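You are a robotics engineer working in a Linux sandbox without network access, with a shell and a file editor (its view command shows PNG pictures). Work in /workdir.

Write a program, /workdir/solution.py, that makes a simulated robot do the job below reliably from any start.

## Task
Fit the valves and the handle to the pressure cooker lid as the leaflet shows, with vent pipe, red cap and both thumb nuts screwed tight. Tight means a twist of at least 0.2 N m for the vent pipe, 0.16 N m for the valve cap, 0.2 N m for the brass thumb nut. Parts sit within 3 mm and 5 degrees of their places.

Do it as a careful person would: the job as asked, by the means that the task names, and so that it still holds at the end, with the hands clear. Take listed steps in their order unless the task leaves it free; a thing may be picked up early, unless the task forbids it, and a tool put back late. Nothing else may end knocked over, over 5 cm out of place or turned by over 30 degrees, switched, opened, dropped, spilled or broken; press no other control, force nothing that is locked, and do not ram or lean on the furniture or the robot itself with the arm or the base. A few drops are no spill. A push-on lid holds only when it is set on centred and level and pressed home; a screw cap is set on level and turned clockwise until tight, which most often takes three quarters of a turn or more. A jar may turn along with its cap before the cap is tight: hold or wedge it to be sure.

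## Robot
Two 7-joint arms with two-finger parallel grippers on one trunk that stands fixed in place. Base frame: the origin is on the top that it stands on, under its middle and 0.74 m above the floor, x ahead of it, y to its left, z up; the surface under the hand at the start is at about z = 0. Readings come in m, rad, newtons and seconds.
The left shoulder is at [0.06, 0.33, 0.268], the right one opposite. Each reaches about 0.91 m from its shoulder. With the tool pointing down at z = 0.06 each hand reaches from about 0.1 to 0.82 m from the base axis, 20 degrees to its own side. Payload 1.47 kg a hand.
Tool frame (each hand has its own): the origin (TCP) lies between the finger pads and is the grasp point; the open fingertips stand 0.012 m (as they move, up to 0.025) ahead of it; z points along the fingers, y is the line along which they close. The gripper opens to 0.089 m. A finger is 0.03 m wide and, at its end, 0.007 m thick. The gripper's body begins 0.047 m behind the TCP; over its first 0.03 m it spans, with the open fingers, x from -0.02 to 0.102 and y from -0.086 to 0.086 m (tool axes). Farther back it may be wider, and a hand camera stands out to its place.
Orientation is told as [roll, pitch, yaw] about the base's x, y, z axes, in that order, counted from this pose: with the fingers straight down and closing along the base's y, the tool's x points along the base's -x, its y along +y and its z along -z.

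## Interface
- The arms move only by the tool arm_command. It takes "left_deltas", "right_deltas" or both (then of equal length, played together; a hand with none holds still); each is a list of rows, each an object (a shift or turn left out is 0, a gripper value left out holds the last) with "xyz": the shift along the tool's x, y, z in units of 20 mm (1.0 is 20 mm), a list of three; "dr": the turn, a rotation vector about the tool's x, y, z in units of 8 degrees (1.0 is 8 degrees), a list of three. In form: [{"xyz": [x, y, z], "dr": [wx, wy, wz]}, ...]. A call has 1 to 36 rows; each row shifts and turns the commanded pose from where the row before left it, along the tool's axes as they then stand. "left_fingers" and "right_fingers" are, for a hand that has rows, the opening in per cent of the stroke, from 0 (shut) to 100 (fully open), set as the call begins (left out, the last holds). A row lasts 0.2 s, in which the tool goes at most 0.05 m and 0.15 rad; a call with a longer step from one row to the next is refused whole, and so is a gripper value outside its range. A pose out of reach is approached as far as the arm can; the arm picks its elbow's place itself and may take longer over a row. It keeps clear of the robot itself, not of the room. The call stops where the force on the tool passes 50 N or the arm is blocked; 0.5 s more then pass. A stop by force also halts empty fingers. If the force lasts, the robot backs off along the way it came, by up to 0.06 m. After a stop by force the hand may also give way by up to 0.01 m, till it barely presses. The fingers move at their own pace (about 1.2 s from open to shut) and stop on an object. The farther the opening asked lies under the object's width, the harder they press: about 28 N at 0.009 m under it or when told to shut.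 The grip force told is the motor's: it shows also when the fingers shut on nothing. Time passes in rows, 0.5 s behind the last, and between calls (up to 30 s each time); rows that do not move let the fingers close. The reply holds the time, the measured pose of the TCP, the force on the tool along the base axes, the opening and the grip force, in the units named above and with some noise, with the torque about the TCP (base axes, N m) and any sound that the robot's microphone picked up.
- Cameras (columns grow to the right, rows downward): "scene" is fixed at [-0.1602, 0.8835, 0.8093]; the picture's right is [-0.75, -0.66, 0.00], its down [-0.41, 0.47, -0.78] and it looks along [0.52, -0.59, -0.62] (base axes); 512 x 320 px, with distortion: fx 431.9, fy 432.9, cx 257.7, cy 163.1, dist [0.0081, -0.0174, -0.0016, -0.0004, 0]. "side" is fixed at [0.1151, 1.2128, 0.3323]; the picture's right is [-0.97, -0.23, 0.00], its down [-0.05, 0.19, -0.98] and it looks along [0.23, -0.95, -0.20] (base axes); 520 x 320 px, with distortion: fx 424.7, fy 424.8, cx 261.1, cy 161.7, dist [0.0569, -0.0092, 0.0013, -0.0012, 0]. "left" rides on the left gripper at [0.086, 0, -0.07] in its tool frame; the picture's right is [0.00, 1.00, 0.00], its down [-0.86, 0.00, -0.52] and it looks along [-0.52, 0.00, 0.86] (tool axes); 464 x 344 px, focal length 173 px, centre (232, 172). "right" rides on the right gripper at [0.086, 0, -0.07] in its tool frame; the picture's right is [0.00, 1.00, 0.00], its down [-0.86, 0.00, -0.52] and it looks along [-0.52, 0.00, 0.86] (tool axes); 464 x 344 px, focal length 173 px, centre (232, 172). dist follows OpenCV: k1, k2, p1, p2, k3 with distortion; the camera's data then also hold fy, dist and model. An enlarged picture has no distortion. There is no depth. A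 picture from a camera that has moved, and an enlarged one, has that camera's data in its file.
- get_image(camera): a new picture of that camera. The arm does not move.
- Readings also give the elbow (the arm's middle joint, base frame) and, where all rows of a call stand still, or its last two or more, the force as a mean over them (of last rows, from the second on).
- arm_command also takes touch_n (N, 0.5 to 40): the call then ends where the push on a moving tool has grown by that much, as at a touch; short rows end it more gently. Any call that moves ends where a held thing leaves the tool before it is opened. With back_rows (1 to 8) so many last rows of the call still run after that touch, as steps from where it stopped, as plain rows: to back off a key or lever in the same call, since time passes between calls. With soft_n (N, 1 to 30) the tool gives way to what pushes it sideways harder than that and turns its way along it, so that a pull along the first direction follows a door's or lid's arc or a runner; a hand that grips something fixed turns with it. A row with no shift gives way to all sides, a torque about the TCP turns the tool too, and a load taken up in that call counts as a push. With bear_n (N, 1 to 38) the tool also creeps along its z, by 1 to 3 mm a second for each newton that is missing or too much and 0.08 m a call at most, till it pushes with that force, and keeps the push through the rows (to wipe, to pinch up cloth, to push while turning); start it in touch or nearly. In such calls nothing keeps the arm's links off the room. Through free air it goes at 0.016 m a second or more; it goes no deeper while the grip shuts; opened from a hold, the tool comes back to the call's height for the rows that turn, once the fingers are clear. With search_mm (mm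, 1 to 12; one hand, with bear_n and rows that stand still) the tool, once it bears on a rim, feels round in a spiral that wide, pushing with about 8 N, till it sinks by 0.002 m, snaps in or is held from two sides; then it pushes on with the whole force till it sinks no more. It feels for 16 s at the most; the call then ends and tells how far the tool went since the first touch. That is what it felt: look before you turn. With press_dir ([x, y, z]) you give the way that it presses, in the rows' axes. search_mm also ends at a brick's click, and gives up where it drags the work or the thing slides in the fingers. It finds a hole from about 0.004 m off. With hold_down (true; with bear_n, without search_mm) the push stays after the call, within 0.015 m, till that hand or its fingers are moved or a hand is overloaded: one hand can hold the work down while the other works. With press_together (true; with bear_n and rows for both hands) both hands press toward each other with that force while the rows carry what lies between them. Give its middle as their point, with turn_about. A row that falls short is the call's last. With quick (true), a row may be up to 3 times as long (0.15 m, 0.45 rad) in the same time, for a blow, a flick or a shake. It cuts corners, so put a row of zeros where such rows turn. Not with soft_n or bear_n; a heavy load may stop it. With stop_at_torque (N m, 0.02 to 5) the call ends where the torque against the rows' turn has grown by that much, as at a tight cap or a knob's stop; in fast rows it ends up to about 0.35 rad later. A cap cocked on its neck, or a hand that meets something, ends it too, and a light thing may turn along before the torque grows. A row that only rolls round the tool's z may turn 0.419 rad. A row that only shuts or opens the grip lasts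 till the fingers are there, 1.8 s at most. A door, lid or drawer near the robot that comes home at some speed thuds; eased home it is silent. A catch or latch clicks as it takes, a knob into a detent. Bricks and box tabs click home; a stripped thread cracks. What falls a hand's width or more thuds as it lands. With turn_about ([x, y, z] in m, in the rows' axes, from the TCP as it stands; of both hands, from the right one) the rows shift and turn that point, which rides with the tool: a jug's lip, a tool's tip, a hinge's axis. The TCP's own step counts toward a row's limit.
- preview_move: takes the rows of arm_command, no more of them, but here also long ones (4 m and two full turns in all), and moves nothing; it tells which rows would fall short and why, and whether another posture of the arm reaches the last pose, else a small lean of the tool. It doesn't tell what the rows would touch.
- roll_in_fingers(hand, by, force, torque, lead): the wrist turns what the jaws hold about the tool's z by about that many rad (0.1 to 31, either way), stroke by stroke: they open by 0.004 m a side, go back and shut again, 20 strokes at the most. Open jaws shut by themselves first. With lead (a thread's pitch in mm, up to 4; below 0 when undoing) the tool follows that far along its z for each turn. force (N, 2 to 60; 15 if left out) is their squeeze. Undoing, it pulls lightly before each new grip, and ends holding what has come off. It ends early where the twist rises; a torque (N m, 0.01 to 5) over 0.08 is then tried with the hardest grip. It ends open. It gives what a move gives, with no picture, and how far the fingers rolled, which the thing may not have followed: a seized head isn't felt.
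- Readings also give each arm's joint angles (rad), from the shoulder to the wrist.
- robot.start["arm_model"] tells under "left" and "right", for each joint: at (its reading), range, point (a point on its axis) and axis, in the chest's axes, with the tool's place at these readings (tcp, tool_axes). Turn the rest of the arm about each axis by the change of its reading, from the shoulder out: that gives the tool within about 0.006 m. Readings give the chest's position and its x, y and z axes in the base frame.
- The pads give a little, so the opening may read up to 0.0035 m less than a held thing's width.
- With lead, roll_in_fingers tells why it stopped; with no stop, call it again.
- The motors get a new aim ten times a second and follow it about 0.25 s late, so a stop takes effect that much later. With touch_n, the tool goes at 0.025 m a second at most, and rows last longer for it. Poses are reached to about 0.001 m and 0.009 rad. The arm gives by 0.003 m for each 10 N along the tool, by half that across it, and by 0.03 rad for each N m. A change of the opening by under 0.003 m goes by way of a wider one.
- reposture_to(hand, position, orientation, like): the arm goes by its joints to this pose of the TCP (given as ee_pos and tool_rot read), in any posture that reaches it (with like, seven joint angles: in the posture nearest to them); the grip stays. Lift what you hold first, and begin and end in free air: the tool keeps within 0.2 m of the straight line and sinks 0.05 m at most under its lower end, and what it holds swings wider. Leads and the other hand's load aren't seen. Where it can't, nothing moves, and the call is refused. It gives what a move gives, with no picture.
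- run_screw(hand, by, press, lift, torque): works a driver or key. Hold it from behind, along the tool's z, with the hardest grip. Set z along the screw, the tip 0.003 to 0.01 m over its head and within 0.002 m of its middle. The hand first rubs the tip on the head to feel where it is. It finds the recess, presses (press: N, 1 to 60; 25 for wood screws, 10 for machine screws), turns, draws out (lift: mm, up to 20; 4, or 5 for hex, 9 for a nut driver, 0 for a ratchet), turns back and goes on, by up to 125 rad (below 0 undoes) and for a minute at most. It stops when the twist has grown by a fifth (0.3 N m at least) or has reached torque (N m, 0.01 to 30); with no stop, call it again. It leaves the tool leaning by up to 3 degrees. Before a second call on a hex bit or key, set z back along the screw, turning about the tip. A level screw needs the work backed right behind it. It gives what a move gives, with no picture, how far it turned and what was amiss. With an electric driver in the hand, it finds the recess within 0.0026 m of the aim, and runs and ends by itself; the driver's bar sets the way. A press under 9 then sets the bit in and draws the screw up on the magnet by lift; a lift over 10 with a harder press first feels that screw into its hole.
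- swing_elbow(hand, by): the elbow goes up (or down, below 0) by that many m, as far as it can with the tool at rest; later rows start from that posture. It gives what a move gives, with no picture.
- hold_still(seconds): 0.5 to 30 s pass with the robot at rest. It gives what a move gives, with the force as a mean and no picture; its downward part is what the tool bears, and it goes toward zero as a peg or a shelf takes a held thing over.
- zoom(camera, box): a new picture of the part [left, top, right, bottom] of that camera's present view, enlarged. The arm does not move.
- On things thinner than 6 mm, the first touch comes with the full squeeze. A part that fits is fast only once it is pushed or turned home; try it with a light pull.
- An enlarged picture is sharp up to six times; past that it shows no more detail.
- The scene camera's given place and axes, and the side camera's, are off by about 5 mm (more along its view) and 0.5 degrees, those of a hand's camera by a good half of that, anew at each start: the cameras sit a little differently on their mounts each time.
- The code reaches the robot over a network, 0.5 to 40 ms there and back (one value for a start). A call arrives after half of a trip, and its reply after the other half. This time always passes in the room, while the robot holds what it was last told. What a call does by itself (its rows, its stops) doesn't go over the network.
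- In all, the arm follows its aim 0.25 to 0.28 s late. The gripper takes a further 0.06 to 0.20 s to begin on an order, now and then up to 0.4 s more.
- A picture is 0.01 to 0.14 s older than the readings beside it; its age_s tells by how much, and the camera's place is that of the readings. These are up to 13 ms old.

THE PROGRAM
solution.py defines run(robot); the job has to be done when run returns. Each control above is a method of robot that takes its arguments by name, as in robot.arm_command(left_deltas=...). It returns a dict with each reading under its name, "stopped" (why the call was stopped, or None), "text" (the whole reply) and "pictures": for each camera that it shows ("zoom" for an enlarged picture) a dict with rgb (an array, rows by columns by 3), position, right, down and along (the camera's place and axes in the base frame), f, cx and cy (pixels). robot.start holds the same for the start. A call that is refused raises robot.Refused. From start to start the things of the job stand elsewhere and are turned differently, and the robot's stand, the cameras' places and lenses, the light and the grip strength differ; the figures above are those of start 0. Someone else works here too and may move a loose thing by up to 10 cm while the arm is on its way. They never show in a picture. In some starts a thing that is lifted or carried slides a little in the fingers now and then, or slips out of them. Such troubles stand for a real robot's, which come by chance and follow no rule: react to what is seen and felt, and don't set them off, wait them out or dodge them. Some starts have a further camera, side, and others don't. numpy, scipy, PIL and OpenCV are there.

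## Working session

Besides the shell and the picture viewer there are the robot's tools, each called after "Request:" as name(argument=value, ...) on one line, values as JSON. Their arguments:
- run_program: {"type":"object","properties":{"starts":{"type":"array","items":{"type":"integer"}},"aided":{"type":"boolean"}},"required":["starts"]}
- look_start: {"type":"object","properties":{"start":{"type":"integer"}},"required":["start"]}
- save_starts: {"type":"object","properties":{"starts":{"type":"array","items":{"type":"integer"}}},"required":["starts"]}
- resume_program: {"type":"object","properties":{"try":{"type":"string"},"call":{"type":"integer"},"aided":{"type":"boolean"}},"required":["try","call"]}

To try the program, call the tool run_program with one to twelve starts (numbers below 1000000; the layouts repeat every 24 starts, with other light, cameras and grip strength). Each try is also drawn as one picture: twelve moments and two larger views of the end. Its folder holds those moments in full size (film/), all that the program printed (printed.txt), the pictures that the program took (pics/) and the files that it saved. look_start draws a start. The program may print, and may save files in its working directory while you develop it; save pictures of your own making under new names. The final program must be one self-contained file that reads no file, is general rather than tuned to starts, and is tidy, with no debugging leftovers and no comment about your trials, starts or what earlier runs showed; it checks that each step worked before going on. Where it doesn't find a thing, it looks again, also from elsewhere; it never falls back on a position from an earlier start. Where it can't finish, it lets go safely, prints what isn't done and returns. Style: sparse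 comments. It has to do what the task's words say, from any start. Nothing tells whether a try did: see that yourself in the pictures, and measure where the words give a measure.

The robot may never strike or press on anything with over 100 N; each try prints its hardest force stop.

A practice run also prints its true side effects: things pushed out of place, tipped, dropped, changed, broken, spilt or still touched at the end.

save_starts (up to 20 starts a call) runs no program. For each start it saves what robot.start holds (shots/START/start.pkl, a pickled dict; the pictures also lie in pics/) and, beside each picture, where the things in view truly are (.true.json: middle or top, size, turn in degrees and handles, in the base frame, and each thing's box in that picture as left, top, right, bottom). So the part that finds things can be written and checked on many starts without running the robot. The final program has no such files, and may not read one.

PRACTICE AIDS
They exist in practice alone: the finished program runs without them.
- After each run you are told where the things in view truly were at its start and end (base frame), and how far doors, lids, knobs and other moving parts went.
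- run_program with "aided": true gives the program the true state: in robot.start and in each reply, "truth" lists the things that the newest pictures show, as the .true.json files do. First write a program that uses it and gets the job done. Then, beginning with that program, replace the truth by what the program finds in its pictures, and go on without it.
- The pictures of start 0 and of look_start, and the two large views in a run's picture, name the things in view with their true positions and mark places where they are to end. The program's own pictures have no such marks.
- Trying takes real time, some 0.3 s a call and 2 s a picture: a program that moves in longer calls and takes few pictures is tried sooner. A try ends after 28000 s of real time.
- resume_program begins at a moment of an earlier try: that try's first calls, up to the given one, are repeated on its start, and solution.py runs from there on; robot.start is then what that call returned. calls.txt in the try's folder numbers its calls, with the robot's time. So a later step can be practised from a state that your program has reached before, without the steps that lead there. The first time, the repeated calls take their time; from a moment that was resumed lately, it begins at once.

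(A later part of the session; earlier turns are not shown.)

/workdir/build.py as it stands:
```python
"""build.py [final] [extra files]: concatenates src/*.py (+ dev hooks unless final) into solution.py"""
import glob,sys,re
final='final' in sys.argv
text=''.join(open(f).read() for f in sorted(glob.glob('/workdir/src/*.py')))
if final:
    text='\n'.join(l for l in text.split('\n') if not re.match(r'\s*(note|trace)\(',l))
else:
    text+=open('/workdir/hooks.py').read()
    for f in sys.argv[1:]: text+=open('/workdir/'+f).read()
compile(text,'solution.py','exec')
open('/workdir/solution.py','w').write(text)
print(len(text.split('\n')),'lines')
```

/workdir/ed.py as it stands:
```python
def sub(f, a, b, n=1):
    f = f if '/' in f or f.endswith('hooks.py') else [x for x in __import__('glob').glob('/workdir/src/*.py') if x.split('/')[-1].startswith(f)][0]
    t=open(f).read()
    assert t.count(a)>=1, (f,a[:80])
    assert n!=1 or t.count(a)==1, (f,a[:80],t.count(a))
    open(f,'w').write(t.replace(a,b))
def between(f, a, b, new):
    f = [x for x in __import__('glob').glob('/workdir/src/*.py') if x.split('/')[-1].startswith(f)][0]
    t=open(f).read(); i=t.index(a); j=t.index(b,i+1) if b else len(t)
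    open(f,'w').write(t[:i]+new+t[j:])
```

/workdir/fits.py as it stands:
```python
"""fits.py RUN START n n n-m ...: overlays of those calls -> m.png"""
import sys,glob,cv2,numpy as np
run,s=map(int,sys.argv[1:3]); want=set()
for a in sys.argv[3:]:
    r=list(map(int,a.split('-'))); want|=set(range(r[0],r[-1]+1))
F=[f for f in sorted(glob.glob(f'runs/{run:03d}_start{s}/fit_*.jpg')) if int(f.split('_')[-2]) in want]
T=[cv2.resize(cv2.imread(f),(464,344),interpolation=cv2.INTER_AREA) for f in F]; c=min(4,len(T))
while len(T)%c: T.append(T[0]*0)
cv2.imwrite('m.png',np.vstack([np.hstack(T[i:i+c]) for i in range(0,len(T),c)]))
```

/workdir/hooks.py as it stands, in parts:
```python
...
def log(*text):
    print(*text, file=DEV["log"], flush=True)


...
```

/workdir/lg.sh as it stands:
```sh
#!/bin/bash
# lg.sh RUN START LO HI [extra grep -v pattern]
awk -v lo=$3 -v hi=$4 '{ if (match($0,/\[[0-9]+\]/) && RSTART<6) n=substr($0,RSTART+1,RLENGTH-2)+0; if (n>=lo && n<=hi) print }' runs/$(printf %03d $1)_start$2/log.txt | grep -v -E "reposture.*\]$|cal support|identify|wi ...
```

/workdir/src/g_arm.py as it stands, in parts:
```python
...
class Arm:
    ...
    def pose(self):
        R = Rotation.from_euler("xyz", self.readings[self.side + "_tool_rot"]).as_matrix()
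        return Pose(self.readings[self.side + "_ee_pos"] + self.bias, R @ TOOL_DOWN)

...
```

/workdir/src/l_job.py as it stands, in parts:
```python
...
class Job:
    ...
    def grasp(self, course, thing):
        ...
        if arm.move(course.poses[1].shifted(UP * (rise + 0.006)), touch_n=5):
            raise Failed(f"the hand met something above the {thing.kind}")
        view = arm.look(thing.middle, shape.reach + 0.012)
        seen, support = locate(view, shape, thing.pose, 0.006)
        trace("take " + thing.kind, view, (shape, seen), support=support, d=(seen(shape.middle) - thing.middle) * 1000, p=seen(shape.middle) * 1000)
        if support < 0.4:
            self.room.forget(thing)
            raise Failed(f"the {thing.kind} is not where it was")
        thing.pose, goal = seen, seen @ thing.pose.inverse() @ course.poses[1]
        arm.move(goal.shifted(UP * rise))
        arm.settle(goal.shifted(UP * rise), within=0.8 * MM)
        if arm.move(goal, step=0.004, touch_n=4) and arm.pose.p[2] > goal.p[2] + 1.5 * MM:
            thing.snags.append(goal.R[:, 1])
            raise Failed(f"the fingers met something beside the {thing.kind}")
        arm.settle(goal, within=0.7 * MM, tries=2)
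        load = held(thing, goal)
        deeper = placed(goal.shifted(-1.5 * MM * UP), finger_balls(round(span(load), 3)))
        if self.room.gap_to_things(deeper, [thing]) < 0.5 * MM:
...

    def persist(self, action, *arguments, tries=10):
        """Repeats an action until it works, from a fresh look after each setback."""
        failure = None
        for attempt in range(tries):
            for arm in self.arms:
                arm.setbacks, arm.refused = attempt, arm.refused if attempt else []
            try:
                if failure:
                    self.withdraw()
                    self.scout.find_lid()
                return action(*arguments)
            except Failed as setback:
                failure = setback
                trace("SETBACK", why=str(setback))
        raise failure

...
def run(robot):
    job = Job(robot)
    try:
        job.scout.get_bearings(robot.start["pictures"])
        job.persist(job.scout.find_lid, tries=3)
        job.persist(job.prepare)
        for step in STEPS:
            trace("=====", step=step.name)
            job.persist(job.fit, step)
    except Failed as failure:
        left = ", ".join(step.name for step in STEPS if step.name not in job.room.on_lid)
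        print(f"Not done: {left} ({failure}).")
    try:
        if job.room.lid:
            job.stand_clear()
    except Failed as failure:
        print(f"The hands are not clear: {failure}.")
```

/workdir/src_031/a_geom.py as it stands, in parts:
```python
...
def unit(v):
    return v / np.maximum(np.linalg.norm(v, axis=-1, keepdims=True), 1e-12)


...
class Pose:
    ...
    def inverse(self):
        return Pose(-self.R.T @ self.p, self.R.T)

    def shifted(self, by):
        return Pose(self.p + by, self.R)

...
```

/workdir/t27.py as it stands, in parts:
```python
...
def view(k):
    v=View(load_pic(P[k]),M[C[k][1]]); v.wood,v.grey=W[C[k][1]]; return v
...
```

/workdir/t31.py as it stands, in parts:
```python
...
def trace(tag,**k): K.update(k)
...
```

Request:
run_program(starts=[200,201,202,206,207,208,209,210])

```text
start 200: the program ran to its end; ended at 363 s after 227 calls; force stops 0; side effects: none; picture: runs/036_start200/film.png
truly, at the start (base frame, m): cooker lid middle [0.401, -0.125, 0.03], turned 137.0 degrees; fibre washer middle [0.536, -0.374, 0.018], turned -47.0 degrees; pressure weight middle [0.425, -0.454, 0.019], turned 166.0 degrees; valve plunger middle [0.592, -0.22, 0.011], turned 169.0 degrees; lid handle middle [0.171, 0.042, 0.025], turned 165.0 degrees; vent pipe middle [0.551, -0.243, 0.02], turned 151.0 degrees; valve cap middle [0.509, -0.448, 0.024], turned -94.0 degrees; brass thumb nut middle [0.161, -0.288, 0.008], turned 3.0 degrees; brass thumb nut middle [0.094, -0.191, 0.008], turned -56.0 degrees; leaflet middle [0.601, 0.067, 0.133], turned -44.0 degrees; valve parts board middle [0.546, -0.427, 0.01], turned -47.0 degrees
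truly, at the end (base frame, m): cooker lid middle [0.401, -0.125, 0.03], turned 137.0 degrees; fibre washer middle [0.536, -0.374, 0.018], turned -47.0 degrees; pressure weight middle [0.425, -0.454, 0.019], turned 166.0 degrees; valve plunger middle [0.592, -0.22, 0.011], turned 169.0 degrees; lid handle middle [0.24, 0.14, 0.025], turned 30.0 degrees; vent pipe middle [0.551, -0.243, 0.02], turned 151.0 degrees; valve cap middle [0.509, -0.448, 0.024], turned -94.0 degrees; brass thumb nut middle [0.161, -0.288, 0.008], turned 3.0 degrees; brass thumb nut middle [0.094, -0.191, 0.008], turned -56.0 degrees; leaflet middle [0.601, 0.067, 0.133], turned -44.0 degrees

start 201: the program ran to its end; ended at 248 s after 167 calls; force stops 0; side effects: none; picture: runs/036_start201/film.png
truly, at the start (base frame, m): cooker lid middle [0.416, -0.148, 0.03], turned 131.0 degrees; fibre washer middle [0.551, -0.418, 0.018], turned -73.0 degrees; pressure weight middle [0.633, -0.211, 0.019], turned 58.0 degrees; valve plunger middle [0.688, -0.288, 0.011], turned 75.0 degrees; lid handle middle [0.174, 0.03, 0.025], turned -49.0 degrees; vent pipe middle [0.617, -0.284, 0.02], turned -123.0 degrees; valve cap middle [0.26, -0.338, 0.016], turned -121.0 degrees; brass thumb nut middle [0.32, 0.109, 0.008], turned 58.0 degrees; brass thumb nut middle [0.15, -0.071, 0.008], turned 165.0 degrees; leaflet middle [0.632, 0.042, 0.133], turned -47.0 degrees; valve parts board middle [0.537, -0.47, 0.01], turned -73.0 degrees
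truly, at the end (base frame, m): cooker lid middle [0.416, -0.148, 0.03], turned 131.0 degrees; fibre washer middle [0.551, -0.418, 0.018], turned -73.0 degrees; pressure weight middle [0.633, -0.211, 0.019], turned 58.0 degrees; valve plunger middle [0.688, -0.288, 0.011], turned 75.0 degrees; lid handle middle [0.18, 0.141, 0.025], turned 75.0 degrees; vent pipe middle [0.617, -0.284, 0.02], turned -123.0 degrees; valve cap middle [0.26, -0.338, 0.016], turned -121.0 degrees; brass thumb nut middle [0.32, 0.109, 0.008], turned 58.0 degrees; brass thumb nut middle [0.15, -0.071, 0.008], turned 165.0 degrees

start 202: the program ran to its end; ended at 259 s after 167 calls; force stops 0; side effects: none; picture: runs/036_start202/film.png
truly, at the start (base frame, m): cooker lid middle [0.379, -0.161, 0.03], turned 132.0 degrees; fibre washer middle [0.538, -0.392, 0.018], turned -50.0 degrees; pressure weight middle [0.692, -0.365, 0.019], turned 161.0 degrees; valve plunger middle [0.372, -0.441, 0.011], turned 147.0 degrees; lid handle middle [0.117, 0.154, 0.025], turned 112.0 degrees; vent pipe middle [0.63, -0.241, 0.02], turned -143.0 degrees; valve cap middle [0.587, -0.329, 0.016], turned 15.0 degrees; brass thumb nut middle [0.17, -0.254, 0.008], turned -55.0 degrees; brass thumb nut middle [0.21, -0.056, 0.008], turned 63.0 degrees; leaflet middle [0.682, -0.033, 0.133], turned -38.0 degrees; valve parts board middle [0.546, -0.444, 0.01], turned -50.0 degrees
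truly, at the end (base frame, m): cooker lid middle [0.379, -0.161, 0.03], turned 132.0 degrees; fibre washer middle [0.538, -0.392, 0.018], turned -50.0 degrees; pressure weight middle [0.692, -0.365, 0.019], turned 161.0 degrees; valve plunger middle [0.372, -0.441, 0.011], turned 147.0 degrees; lid handle middle [0.3, 0.158, 0.025], turned 60.0 degrees; vent pipe middle [0.63, -0.241, 0.02], turned -143.0 degrees; valve cap middle [0.587, -0.329, 0.016], turned 15.0 degrees; brass thumb nut middle [0.17, -0.254, 0.008], turned -55.0 degrees; brass thumb nut middle [0.21, -0.056, 0.008], turned 63.0 degrees; leaflet middle [0.682, -0.033, 0.133], turned -38.0 degrees

start 206: the program ran to its end; ended at 181 s after 118 calls; force stops 0; side effects: none; picture: runs/036_start206/film.png
truly, at the start (base frame, m): cooker lid middle [0.405, -0.138, 0.03], turned 137.0 degrees; fibre washer middle [0.501, -0.409, 0.018], turned -78.0 degrees; pressure weight middle [0.605, -0.214, 0.019], turned 55.0 degrees; valve plunger middle [0.653, -0.467, 0.011], turned -150.0 degrees; lid handle middle [0.131, 0.097, 0.025], turned 120.0 degrees; vent pipe middle [0.713, -0.448, 0.02], turned 43.0 degrees; valve cap middle [0.544, -0.349, 0.016], turned -125.0 degrees; brass thumb nut middle [0.229, -0.327, 0.008], turned 95.0 degrees; brass thumb nut middle [0.186, -0.066, 0.008], turned -17.0 degrees; valve parts board middle [0.483, -0.459, 0.01], turned -78.0 degrees; leaflet middle [0.627, 0.051, 0.133], turned -46.0 degrees
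truly, at the end (base frame, m): cooker lid middle [0.405, -0.138, 0.03], turned 137.0 degrees; fibre washer middle [0.501, -0.409, 0.018], turned -78.0 degrees; pressure weight middle [0.605, -0.214, 0.019], turned 55.0 degrees; valve plunger middle [0.653, -0.467, 0.011], turned -150.0 degrees; lid handle middle [0.181, 0.121, 0.014], turned 76.0 degrees; vent pipe middle [0.713, -0.448, 0.02], turned 43.0 degrees; valve cap middle [0.544, -0.349, 0.016], turned -125.0 degrees; brass thumb nut middle [0.229, -0.327, 0.008], turned 95.0 degrees; brass thumb nut middle [0.186, -0.066, 0.008], turned -17.0 degrees; leaflet middle [0.627, 0.051, 0.133], turned -46.0 degrees

start 207: the program ran to its end; ended at 257 s after 160 calls; force stops 0; side effects: none; picture: runs/036_start207/film.png
truly, at the start (base frame, m): cooker lid middle [0.408, -0.182, 0.03], turned 139.0 degrees; fibre washer middle [0.545, -0.381, 0.018], turned -52.0 degrees; pressure weight middle [0.445, -0.544, 0.019], turned 72.0 degrees; valve plunger middle [0.635, -0.225, 0.011], turned 91.0 degrees; lid handle middle [0.313, 0.033, 0.025], turned 44.0 degrees; vent pipe middle [0.481, -0.458, 0.023], turned -108.0 degrees; valve cap middle [0.627, -0.52, 0.016], turned -50.0 degrees; brass thumb nut middle [0.133, 0.042, 0.008], turned -140.0 degrees; brass thumb nut middle [0.184, -0.31, 0.008], turned -118.0 degrees; leaflet middle [0.67, -0.001, 0.133], turned -49.0 degrees; valve parts board middle [0.551, -0.433, 0.01], turned -52.0 degrees
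truly, at the end (base frame, m): cooker lid middle [0.408, -0.182, 0.03], turned 139.0 degrees; fibre washer middle [0.545, -0.381, 0.018], turned -52.0 degrees; pressure weight middle [0.445, -0.544, 0.019], turned 72.0 degrees; valve plunger middle [0.635, -0.225, 0.011], turned 91.0 degrees; lid handle middle [0.287, 0.161, 0.014], turned 101.0 degrees; vent pipe middle [0.481, -0.458, 0.023], turned -108.0 degrees; valve cap middle [0.627, -0.52, 0.016], turned -50.0 degrees; brass thumb nut middle [0.133, 0.042, 0.008], turned -140.0 degrees; brass thumb nut middle [0.184, -0.31, 0.008], turned -118.0 degrees; leaflet middle [0.67, -0.001, 0.133], turned -49.0 degrees

start 208: the program ran to its end; ended at 181 s after 128 calls; force stops 0; side effects: none; picture: runs/036_start208/film.png
truly, at the start (base frame, m): cooker lid middle [0.384, -0.158, 0.03], turned 56.0 degrees; fibre washer middle [0.453, -0.439, 0.018], turned -23.0 degrees; pressure weight middle [0.596, -0.27, 0.019], turned 171.0 degrees; valve plunger middle [0.271, -0.332, 0.011], turned -97.0 degrees; lid handle middle [0.292, 0.058, 0.025], turned 47.0 degrees; vent pipe middle [0.612, -0.418, 0.02], turned -86.0 degrees; valve cap middle [0.666, -0.385, 0.016], turned -84.0 degrees; brass thumb nut middle [0.217, 0.08, 0.008], turned 114.0 degrees; brass thumb nut middle [0.113, 0.026, 0.008], turned -117.0 degrees; valve parts board middle [0.484, -0.482, 0.01], turned -23.0 degrees; leaflet middle [0.609, 0.074, 0.133], turned -46.0 degrees
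truly, at the end (base frame, m): cooker lid middle [0.384, -0.158, 0.03], turned 56.0 degrees; fibre washer middle [0.453, -0.439, 0.018], turned -23.0 degrees; pressure weight middle [0.596, -0.27, 0.019], turned 171.0 degrees; valve plunger middle [0.271, -0.332, 0.011], turned -97.0 degrees; lid handle middle [0.26, 0.019, 0.025], turned 30.0 degrees; vent pipe middle [0.612, -0.418, 0.02], turned -86.0 degrees; valve cap middle [0.666, -0.385, 0.016], turned -84.0 degrees; brass thumb nut middle [0.217, 0.08, 0.008], turned 114.0 degrees; brass thumb nut middle [0.113, 0.026, 0.008], turned -117.0 degrees; leaflet middle [0.609, 0.074, 0.133], turned -46.0 degrees

start 209: the program ran to its end; ended at 296 s after 159 calls; force stops 0; side effects: none; picture: runs/036_start209/film.png
truly, at the start (base frame, m): cooker lid middle [0.321, -0.252, 0.03], turned 140.0 degrees; fibre washer middle [0.545, -0.384, 0.018], turned -52.0 degrees; pressure weight middle [0.458, -0.521, 0.019], turned 120.0 degrees; valve plunger middle [0.459, -0.346, 0.006], turned -140.0 degrees; lid handle middle [0.175, -0.009, 0.025], turned 37.0 degrees; vent pipe middle [0.535, -0.471, 0.028], turned -79.0 degrees; valve cap middle [0.482, -0.627, 0.016], turned 108.0 degrees; brass thumb nut middle [0.121, 0.032, 0.008], turned -107.0 degrees; brass thumb nut middle [0.06, -0.202, 0.008], turned -145.0 degrees; leaflet middle [0.53, -0.022, 0.133], turned -41.0 degrees; valve parts board middle [0.551, -0.437, 0.01], turned -52.0 degrees
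truly, at the end (base frame, m): cooker lid middle [0.321, -0.252, 0.03], turned 140.0 degrees; fibre washer middle [0.545, -0.384, 0.018], turned -52.0 degrees; pressure weight middle [0.458, -0.521, 0.019], turned 120.0 degrees; valve plunger middle [0.459, -0.346, 0.006], turned -140.0 degrees; lid handle middle [0.34, -0.619, 0.025], turned 135.0 degrees; vent pipe middle [0.535, -0.471, 0.028], turned -79.0 degrees; valve cap middle [0.482, -0.627, 0.016], turned 108.0 degrees; brass thumb nut middle [0.121, 0.032, 0.008], turned -107.0 degrees; brass thumb nut middle [0.06, -0.202, 0.008], turned -145.0 degrees; leaflet middle [0.53, -0.022, 0.133], turned -41.0 degrees; valve parts board middle [0.551, -0.437, 0.01], turned -52.0 degrees

start 210: the program ran to its end; ended at 278 s after 154 calls; force stops 0; side effects: none; picture: runs/036_start210/film.png
truly, at the start (base frame, m): cooker lid middle [0.329, -0.166, 0.03], turned 135.0 degrees; fibre washer middle [0.48, -0.408, 0.018], turned -73.0 degrees; pressure weight middle [0.52, -0.334, 0.019], turned -93.0 degrees; valve plunger middle [0.471, -0.309, 0.011], turned -7.0 degrees; lid handle middle [0.157, 0.111, 0.025], turned -56.0 degrees; vent pipe middle [0.19, -0.312, 0.02], turned 107.0 degrees; valve cap middle [0.566, -0.244, 0.016], turned -41.0 degrees; brass thumb nut middle [0.114, -0.217, 0.008], turned -138.0 degrees; brass thumb nut middle [0.18, -0.016, 0.008], turned 150.0 degrees; leaflet middle [0.546, 0.018, 0.133], turned -46.0 degrees; valve parts board middle [0.466, -0.459, 0.01], turned -73.0 degrees
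truly, at the end (base frame, m): cooker lid middle [0.329, -0.166, 0.03], turned 135.0 degrees; fibre washer middle [0.48, -0.408, 0.018], turned -73.0 degrees; pressure weight middle [0.52, -0.334, 0.019], turned -93.0 degrees; valve plunger middle [0.471, -0.309, 0.011], turned -7.0 degrees; lid handle middle [0.501, -0.661, 0.025], turned -30.0 degrees; vent pipe middle [0.19, -0.312, 0.02], turned 107.0 degrees; valve cap middle [0.566, -0.244, 0.016], turned -41.0 degrees; brass thumb nut middle [0.114, -0.217, 0.008], turned -138.0 degrees; brass thumb nut middle [0.18, -0.016, 0.008], turned 150.0 degrees; valve parts board middle [0.466, -0.459, 0.01], turned -73.0 degrees; leaflet middle [0.546, 0.018, 0.133], turned -46.0 degrees
```

```bash
cd /workdir; cat > sb.sh <<'E'
#!/bin/bash
# sb.sh RUN: setbacks and plans of each start
for f in runs/$(printf %03d $1)_*/log.txt; do echo "== ${f:14:3} $(grep -E "SETBACK|BLOCKED|REFUSED|Traceback|RIGHTED|GAVE$2" $f | sed -E 's/ from=.*//; s/SETBACK why=//; s/ real=.*//; s/ place=.*direct/ D/; s/ place=.*/ P/; s/plan side=//; s/===== step=//' | tr -d '\n' | cut -c1-900)"; done
E
chmod +x sb.sh; ./sb.sh 36 "|plan |====="
```

```text
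== 200  [79] drop handle [93] right cost=0.19 D [117] right handle [127] right cost=5.0 P [166] right cost=0.03 D [180] RIGHTED kind=handle [182] the handle has slipped [205] right cost=0.04 D [219] RIGHTED kind=handle
== 201  [69] drop handle [76] right cost=0.08 D [95] right handle [111] right cost=4.63 P [146] right cost=0.01 D [159] RIGHTED kind=handle
== 202  [66] drop handle [76] right cost=1.62 D [96] right handle [109] right cost=4.72 P [125] REFUSED right it found no way there; nothing moved [146] right cost=0.01 D [158] RIGHTED kind=handle
== 206  [70] drop handle [78] right cost=0.04 D [95] the handle has slipped [110] right cost=4.72 P [117] the fingers met something beside the handle [117] GAVE UP why=the fingers met something beside the handle
== 207  [60] drop handle [71] right cost=0.0 D [90] right handle [100] right cost=4.69 P [124] the handle has slipped [152] right cost=4.89 P [159] the fingers met something beside the handle [159] GAVE UP why=the fingers met something beside the handle
== 208  [67] drop handle [74] right cost=0.0 D [86] BLOCKED  [87] the left arm can't make way [104] right cost=0.16 D [119] BLOCKED  [120] the left arm can't make way [120] GAVE UP why=the left arm can't make way
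== 209  [68] drop handle [74] left cost=0.27 D [93] right handle [105] right cost=5.06 P [139] right cost=0.01 D [151] RIGHTED kind=handle
== 210  [60] drop handle [66] right cost=0.05 D [84] right handle [94] right cost=4.7 P [108] BLOCKED  [111] no clear way for the right arm [132] right cost=0.14 D [146] RIGHTED kind=handle
```

```bash
cd /workdir; W=150 ./lg.sh 36 206 110 118; W=150 ./lg.sh 36 207 152 160; W=220 ./lg.sh 36 208 80 88;  W=220 ./lg.sh 36 210 100 112; python3 fits.py 36 206 110-117; cp m.png m1.png; python3 fits.py 36 207 152-159; python3 -c "
import cv2,numpy as np
cv2.imwrite('m.png',np.vstack([cv2.imread('m1.png'),cv2.imread('m.png')]))"
```

```text
 [110] examine handle merit=0.96 d=[-0.14 0.56 -0. ] axis=[ 0.97 -0.24 0. ] views=2
 [110] examine 
 [110] plan side=right cost=4.72 place=[0.26 0.08 0. ]
 [112] t=174 r {'right_fingers': 31.4} p=[175.73 77.66 115.93] w=28.1 F=[-0.2, -0.3, 0.0]
 [113] t=176 r {'touch_n': 5} p=[175.13 77.26 67.03] w=28.1 F=[-0.6, -0.3, 0.3]
 [115] take handle support=0.81 d=[ 0.91 -1.86 0. ] p=[180.45 120.88 15. ]
 [116] t=178 r {} p=[175.77 75.18 60.61] w=28.1 F=[0.3, 0.8, -0.3]
 [117] t=180 r {'touch_n': 4} p=[177.27 75.68 49.21] w=28.1 F=[-0.3, 1.0, 0.2] STOP4 touch
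 [117] SETBACK why=the fingers met something beside the handle
 [117] GAVE UP why=the fingers met something beside the handle
 [118] t=182 r {} p=[178.27 76.08 118.91] w=28.1 F=[0.5, 0.4, 0.8]
 [152] examine handle merit=0.95 d=[2.45 2.96 0. ] axis=[0.98 0.2 0. ] views=2
 [152] examine 
 [152] plan side=right cost=4.89 place=[0.28 0.18 0. ]
 [154] t=249 r {'right_fingers': 31.4} p=[282.24 208.34 116.09] w=28.0 F=[-0.2, -0.3, -0.4]
 [155] t=252 r {'touch_n': 5} p=[282.84 207.94 67.09] w=28.0 F=[-0.7, 0.1, 0.1]
 [157] take handle support=0.72 d=[1.88 0.1 0. ] p=[286.99 162.02 15. ]
 [158] t=254 r {} p=[284.05 208.38 61.35] w=28.0 F=[0.6, 0.6, 0.1]
 [159] t=256 r {'touch_n': 4} p=[285.45 208.48 48.05] w=28.0 F=[-0.6, -1.2, 0.6] STOP4 touch
 [159] SETBACK why=the fingers met something beside the handle
 [159] GAVE UP why=the fingers met something beside the handle
 [160] t=257 r {} p=[284.95 208.18 119.35] w=28.0 F=[-0.3, 1.0, 0.7]
 [80] t=114 r {} p=[291.37 58.63 76.02] w=41.9 F=[-0.6, 0.4, 0.2]
 [81] t=115 r {'touch_n': 4} p=[291.37 58.83 57.52] w=41.9 F=[-0.3, 0.1, 0.1]
 [82] t=116 r {'right_fingers': 0.0} p=[291.87 59.63 57.72] w=26.1 F=[-0.4, 0.1, -0.1]
 [85] load support=0.89 free=[0 1] d=[ 0.52 -0.04 0. ] tilt=[-0. 0. -0.]
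 [86] t=119 r {} p=[290.53 59.85 128.33] w=26.1 F=[0.6, 0.2, -1.2]
 [86] BLOCKED 
 [87] SETBACK why=the left arm can't make way
 [100] t=160 r {} p=[216.3 131.44 61.85] w=27.5 F=[-0.8, 0.6, -0.3]
 [101] t=161 r {'touch_n': 4} p=[217.1 131.74 45.75] w=27.5 F=[0.8, -0.3, 1.4]
 [102] t=162 r {} p=[216.4 130.04 45.15] w=27.5 F=[0.4, -0.2, -0.9]
 [103] t=163 r {} p=[216.8 132.24 46.15] w=27.5 F=[-0.6, -0.2, 0.4]
 [104] t=164 r {'right_fingers': 0.0} p=[217. 132.24 46.15] w=12.2 F=[0.1, 0.1, 0.6]
 [107] load support=0.79 free=[0 1] d=[ 2.48 -0.63 -2.1 ] tilt=[-0. -0. 0.]
 [108] t=167 r {} p=[215.04 131.97 115.36] w=12.2 F=[-0.4, -0.1, -0.3]
 [108] BLOCKED 
 [111] SETBACK why=no clear way for the right arm
```

View /workdir/m.png

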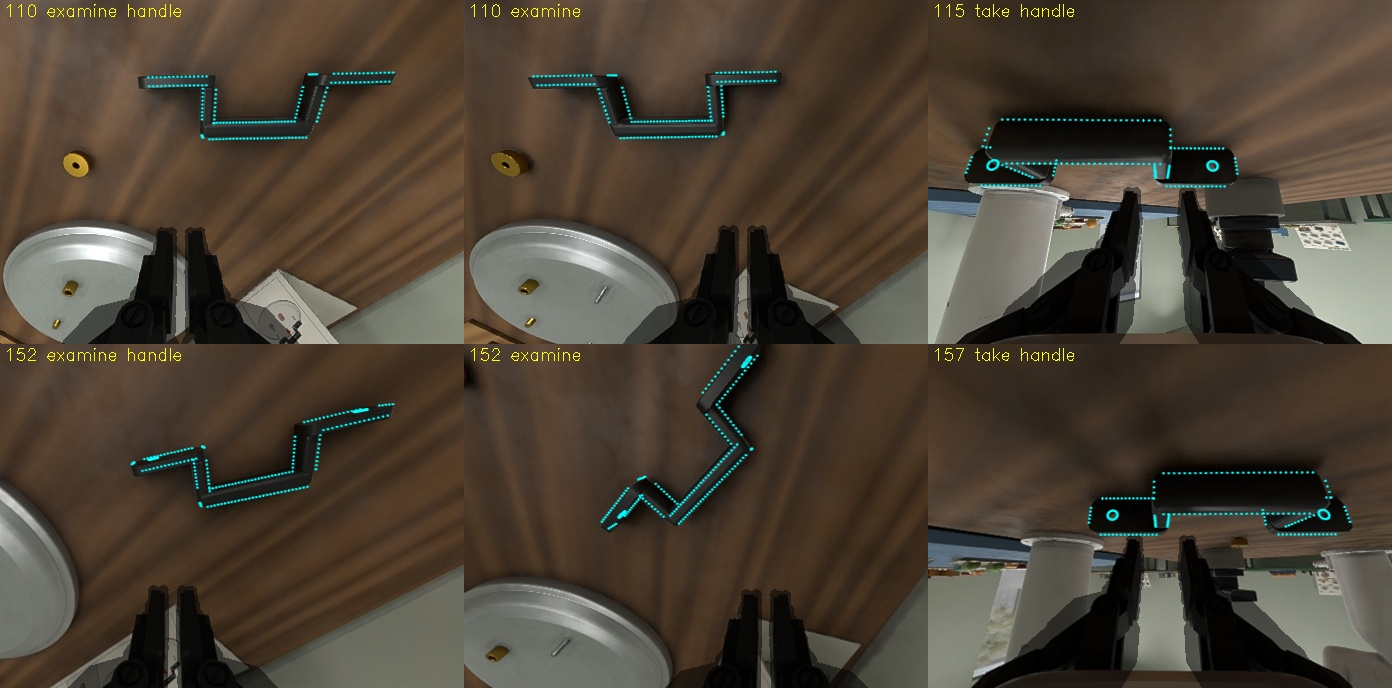

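```bash
cd /workdir; cat > e.py <<'E'
from ed import *
sub('l', """        thing.pose, goal = seen, seen @ thing.pose.inverse() @ course.poses[1]
""", """        ray = unit(thing.middle - view.pose.p)
        if ray[2] > -0.45:  # so flat a view does not tell the distance
            seen = seen.shifted(ray * [1, 1, 0] * (ray @ (thing.middle - seen(shape.middle))))
        thing.pose, goal = seen, seen @ thing.pose.inverse() @ course.poses[1]
""")
E
PYTHONPATH=. python3 e.py; cat t29.py; sed -n 1,60p hooks.py | cut -c1-220; grep -n "def setup" -A22 dev.py | cut -c1-220
```

```text
from dev import *
import re
def rebuild(run,s,upto=10**9):
    d=f'runs/{run:03d}_start{s}'; P=pics(run,s); C=calls(run,s); M=mounts(run,s); room=Room()
    for cam in 'scene','left','right':
        v=View(load_pic(f'{d}/pics/000_{cam}.png'))
        if cam!='scene':
            rd=dict(start(s%24)); arm=Arm(None,cam,Room(),rd); arm.other=Arm(None,'left' if cam=='right' else 'right',Room(),rd)
            v=arm.view_of(load_pic(f'{d}/pics/000_{cam}.png')); room.views.append(v)
        room.map.add(v)
    room.read_map(); out=[(0,list(room.walls))]
    rd=dict(start(s%24)); arms={h:Arm(None,h,Room(),rd) for h in('left','right')}; arms['left'].other,arms['right'].other=arms['right'],arms['left']
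    for n in map(int,re.findall(r'\[(\d+)\] wide',open(d+'/log.txt').read())):
        if n>upto: break
        rd.update(C[n][4]); a=arms[C[n][1]]; a.mount=M.get(a.side,Pose()); a.bias=np.zeros(3)
        room.add_view(a.view_of(load_pic(P[n]))); out.append((n,list(room.walls)))
    return room,out,arms,C
if __name__=='__main__':
    room,out,arms,C=rebuild(32,123,210)
    for n,w in out: print(n,[(np.degrees(heading(a)).round(1),round(o,3)) for a,o in w])
    print('leaflet',room.leaflet.p,np.degrees(heading(room.leaflet.R[:,1])),room.table.p,room.half)
    L=arms['left']; L.readings.update(C[210][4]); L.bias=np.zeros(3); b=L.balls()
    for a,o in room.walls: k=(b[:,:3]@a+b[:,3]).argmax(); print(np.degrees(heading(a)).round(1),o,(b[:,:3]@a+b[:,3]).max(),b[k])
    print(room.gap_to_leaflet(b))


# ---- dev hooks
import pickle, time, traceback
DEV = {"n": 0, "shots": 0, "t0": time.time(), "log": open("log.txt", "w"), "truth": None, "calls": open("calls.pkl", "wb")}
np.set_printoptions(suppress=True, precision=2, linewidth=170)


def log(*text):
    print(*text, file=DEV["log"], flush=True)


def note(arm, control, arguments, reply):
    if isinstance(reply, Exception):
        return refused(arm, control, arguments, reply)
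    DEV["n"] += 1
    r, s = arm.readings, arm.side
    pickle.dump((DEV["n"], s, control, {k: v for k, v in arguments.items()}, {k: v for k, v in r.items() if k not in ("pictures", "truth", "text", "arm_model")}), DEV["calls"])
    DEV["calls"].flush()
    if reply.get("truth"):
        DEV["truth"] = reply["truth"]
        now = {t["name"][-8:] + str(sum(u["name"] == t["name"] for u in reply["truth"][:i]) or ""): (np.round(np.array(t["centre"]) * 1000).astype(int).tolist(), t["tilt"]) for i, t in enumerate(reply["truth"])}
        old = DEV.setdefault("old", {})
        changed = {k: v for k, v in now.items() if old.get(k) != v}
        old.update(now)
        if changed:
            log(f"      truth {changed}")
    if control in ("zoom", "get_image"):
        return
    extra = {k: v for k, v in arguments.items() if not k.endswith("deltas") and k not in ("hand", "position", "orientation", "like", "seconds")}
    rest = [l for l in reply["text"].split("\n") if not l.startswith(("left_", "right_", "t:", "chest", "right joints", "left joints"))]
    if control != "hold_still" or rest:
        log(f"   [{DEV['n']}] t={r['t']:.0f} {s[0]} {control[:9]} {extra} p={arm.pose.p*1000} w={arm.width*1000:.1f} F={r[s+'_contact_force']} M={r[s+'_moment']}", *rest)


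def trace(tag, view=None, *items, **values):
    values = {k: (bool(v) if isinstance(v, np.bool_) else v) for k, v in values.items()}
    text = " ".join(f"{k}={np.round(v, 2) if not isinstance(v, (str, bool, np.bool_)) else v}" for k, v in values.items())
    log(f" [{DEV['n']}] {tag} {text}" + (f" real={time.time()-DEV['t0']:.0f}" if tag == "=====" else ""))
    if view is not None:
        im = view.rgb.copy()
        im[view.blind > 0] //= 2
        for shape, pose in items:
            for u in view.outline(shape, pose)[1]:
                if np.abs(u).max() < 3000:
                    cv2.circle(im, tuple((u * 16).round().astype(int)), 10, (0, 255, 255), -1, cv2.LINE_AA, 4)
        cv2.putText(im, f"{DEV['n']} {tag}", (4, 16), 0, 0.55, (255, 255, 0), 1)
        cv2.imwrite(f"fit_{DEV['n']:04d}_{DEV['shots']:03d}.jpg", im[..., ::-1])
        DEV["shots"] += 1


def refused(arm, control, arguments, refusal):
    q = np.array(arguments.get("like", arm.q))
    pose = arm.chain.forward(q)[0]
    log(f" [{DEV['n']}] REFUSED {arm.side} {refusal} from={arm.pose.p*1000} q={arm.q} to={pose.p*1000} q={q} w={arm.width*1000:.0f} other={arm.other.q}",
        f"gaps={(arm.transit_gaps(q, arm.other.balls())*1000).round()}")


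plain_run = run

28:def setup(s):
29-    st=start(s); room=Room(); rd=dict(st)
30-    arms=[Arm(None,h,room,rd) for h in ('left','right')]; arms[0].other,arms[1].other=arms[1],arms[0]
31-    for cam in ('scene','left','right'): room.map.add(View(st['pictures'][cam]))
32-    room.views=[a.view_of(st['pictures'][a.side]) for a in arms]
33-    room.read_map()
34-    T={t['name']:t for t in truth(s)}
35-    room.lid=Pose([*T['cooker lid']['centre'][:2],0],about_z(np.radians(T['cooker lid']['yaw'])))
36-    room.loose=true_things(truth(s))
37-    return room,arms
38-def pic(run,n):
39-    d=glob.glob(f'/workdir/runs/{run:03d}_*')[0]; calls=[int(l.split()[0]) for l in open(d+'/calls.txt') if l.split()[-1] in('zoom','get_image')]
40-    f=sorted([x for x in glob.glob(f'{d}/pics/*.png') if '/000_' not in x],key=lambda x:int(os.path.basename(x).split('_')[0]))[calls.index(n)]
41-    p=json.load(open(f[:-4]+'.json')); p={k:(np.array(v) if isinstance(v,list) else v) for k,v in p.items()}
42-    p['rgb']=cv2.imread(f)[...,::-1].copy(); return p
43-def views(run,s):
44-    d=pickle.load(open(f'/workdir/runs/{run:03d}_start{s}/data.pkl','rb')); out=[]
45-    for e in d['views']:
46-        R=e['pose'][1]
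47-        v=View(dict(rgb=e['rgb'],f=e['f'][0],cx=e['centre'][0]+.5,cy=e['centre'][1]+.5,right=R[:,0],down=R[:,1],along=R[:,2],position=e['pose'][0]))
48-        v.blind,v.wood,v.grey,v.tag,v.spot=e['blind'],e['wood'],e['grey'],e['tag'],e.get('spot'); out.append(v)
49-    return out,Pose(*d['lid'])
50-
```

View /workdir/runs/036_start208/film.png

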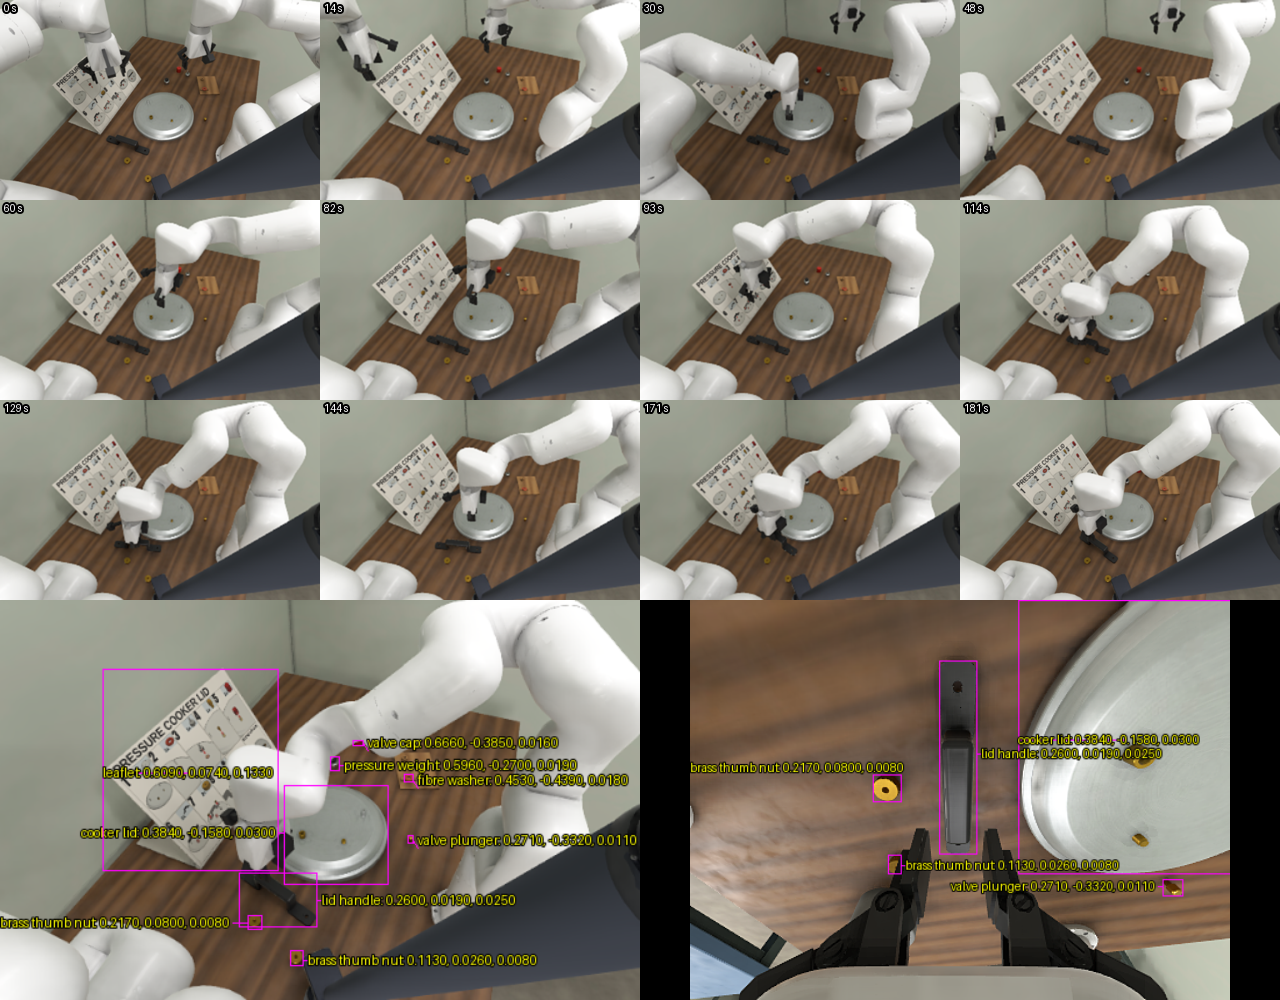

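```bash
cd /workdir; sed -n 1,45p src/a_geom.py; sed -n 60,75p hooks.py
```

```text
"""Fits washer, vent pipe, plunger, cap, handle, thumb nuts and weight to the pressure cooker lid."""
from collections import Counter, namedtuple
from contextlib import suppress
from functools import cache
from itertools import product

import cv2
import numpy as np
from scipy.optimize import least_squares
from scipy.spatial.distance import cdist
from scipy.spatial.transform import Rotation

MM = 0.001
UP = np.array([0.0, 0.0, 1.0])
TOOL_DOWN = np.diag([-1.0, 1.0, -1.0])


class Failed(Exception):
    """A step did not work."""


class Blocked(Failed):
    """An arm has found no way."""


def unit(v):
    return v / np.maximum(np.linalg.norm(v, axis=-1, keepdims=True), 1e-12)


def wrap(angle):
    return (angle + np.pi) % (2 * np.pi) - np.pi


def turn(vector):
    return cv2.Rodrigues(np.array(vector, float))[0]


def turn_of(matrix):
    return Rotation.from_matrix(matrix).as_rotvec()


def about_z(angle):
    return turn([0, 0, angle])




def run(robot):
    try:
        plain_run(robot)
    except Exception:
        log(traceback.format_exc())
        print(traceback.format_exc()[-400:])
    log("real", time.time() - DEV["t0"])
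```

```bash
cd /workdir; cat > e.py <<'E'
from ed import *
sub('a', '''    """An arm has found no way."""

''', '''    """An arm has found no way."""


SETBACKS = Failed, ValueError, cv2.error  # the last two come from a fit that has nothing to work on

''')
sub('l', "except Failed as setback:", "except SETBACKS as setback:")
sub('l', 'trace("SETBACK", why=str(setback))', 'trace("SETBACK", why=str(setback) if isinstance(setback, Failed) else "Traceback " + traceback.format_exc()[-500:].replace("\\n", " "))')
sub('l', """    except Failed as failure:
        left =""", """    except SETBACKS as failure:
        left =""")
sub('l', """    except Failed as failure:
        print(f"The hands""", """    except SETBACKS as failure:
        print(f"The hands""")
sub('l', "tries=10", "tries=14")
E
PYTHONPATH=. python3 e.py; python3 build.py final; python3 chk.py; python3 build.py; cp -r src src_037
```

```text
2196 lines
undefined set()
unused {'run'}
attrs? {'_replace', 'pitch', 'enters', 'sits', 'fun', 'Refused', 'meets'}
long []
2288 lines
```

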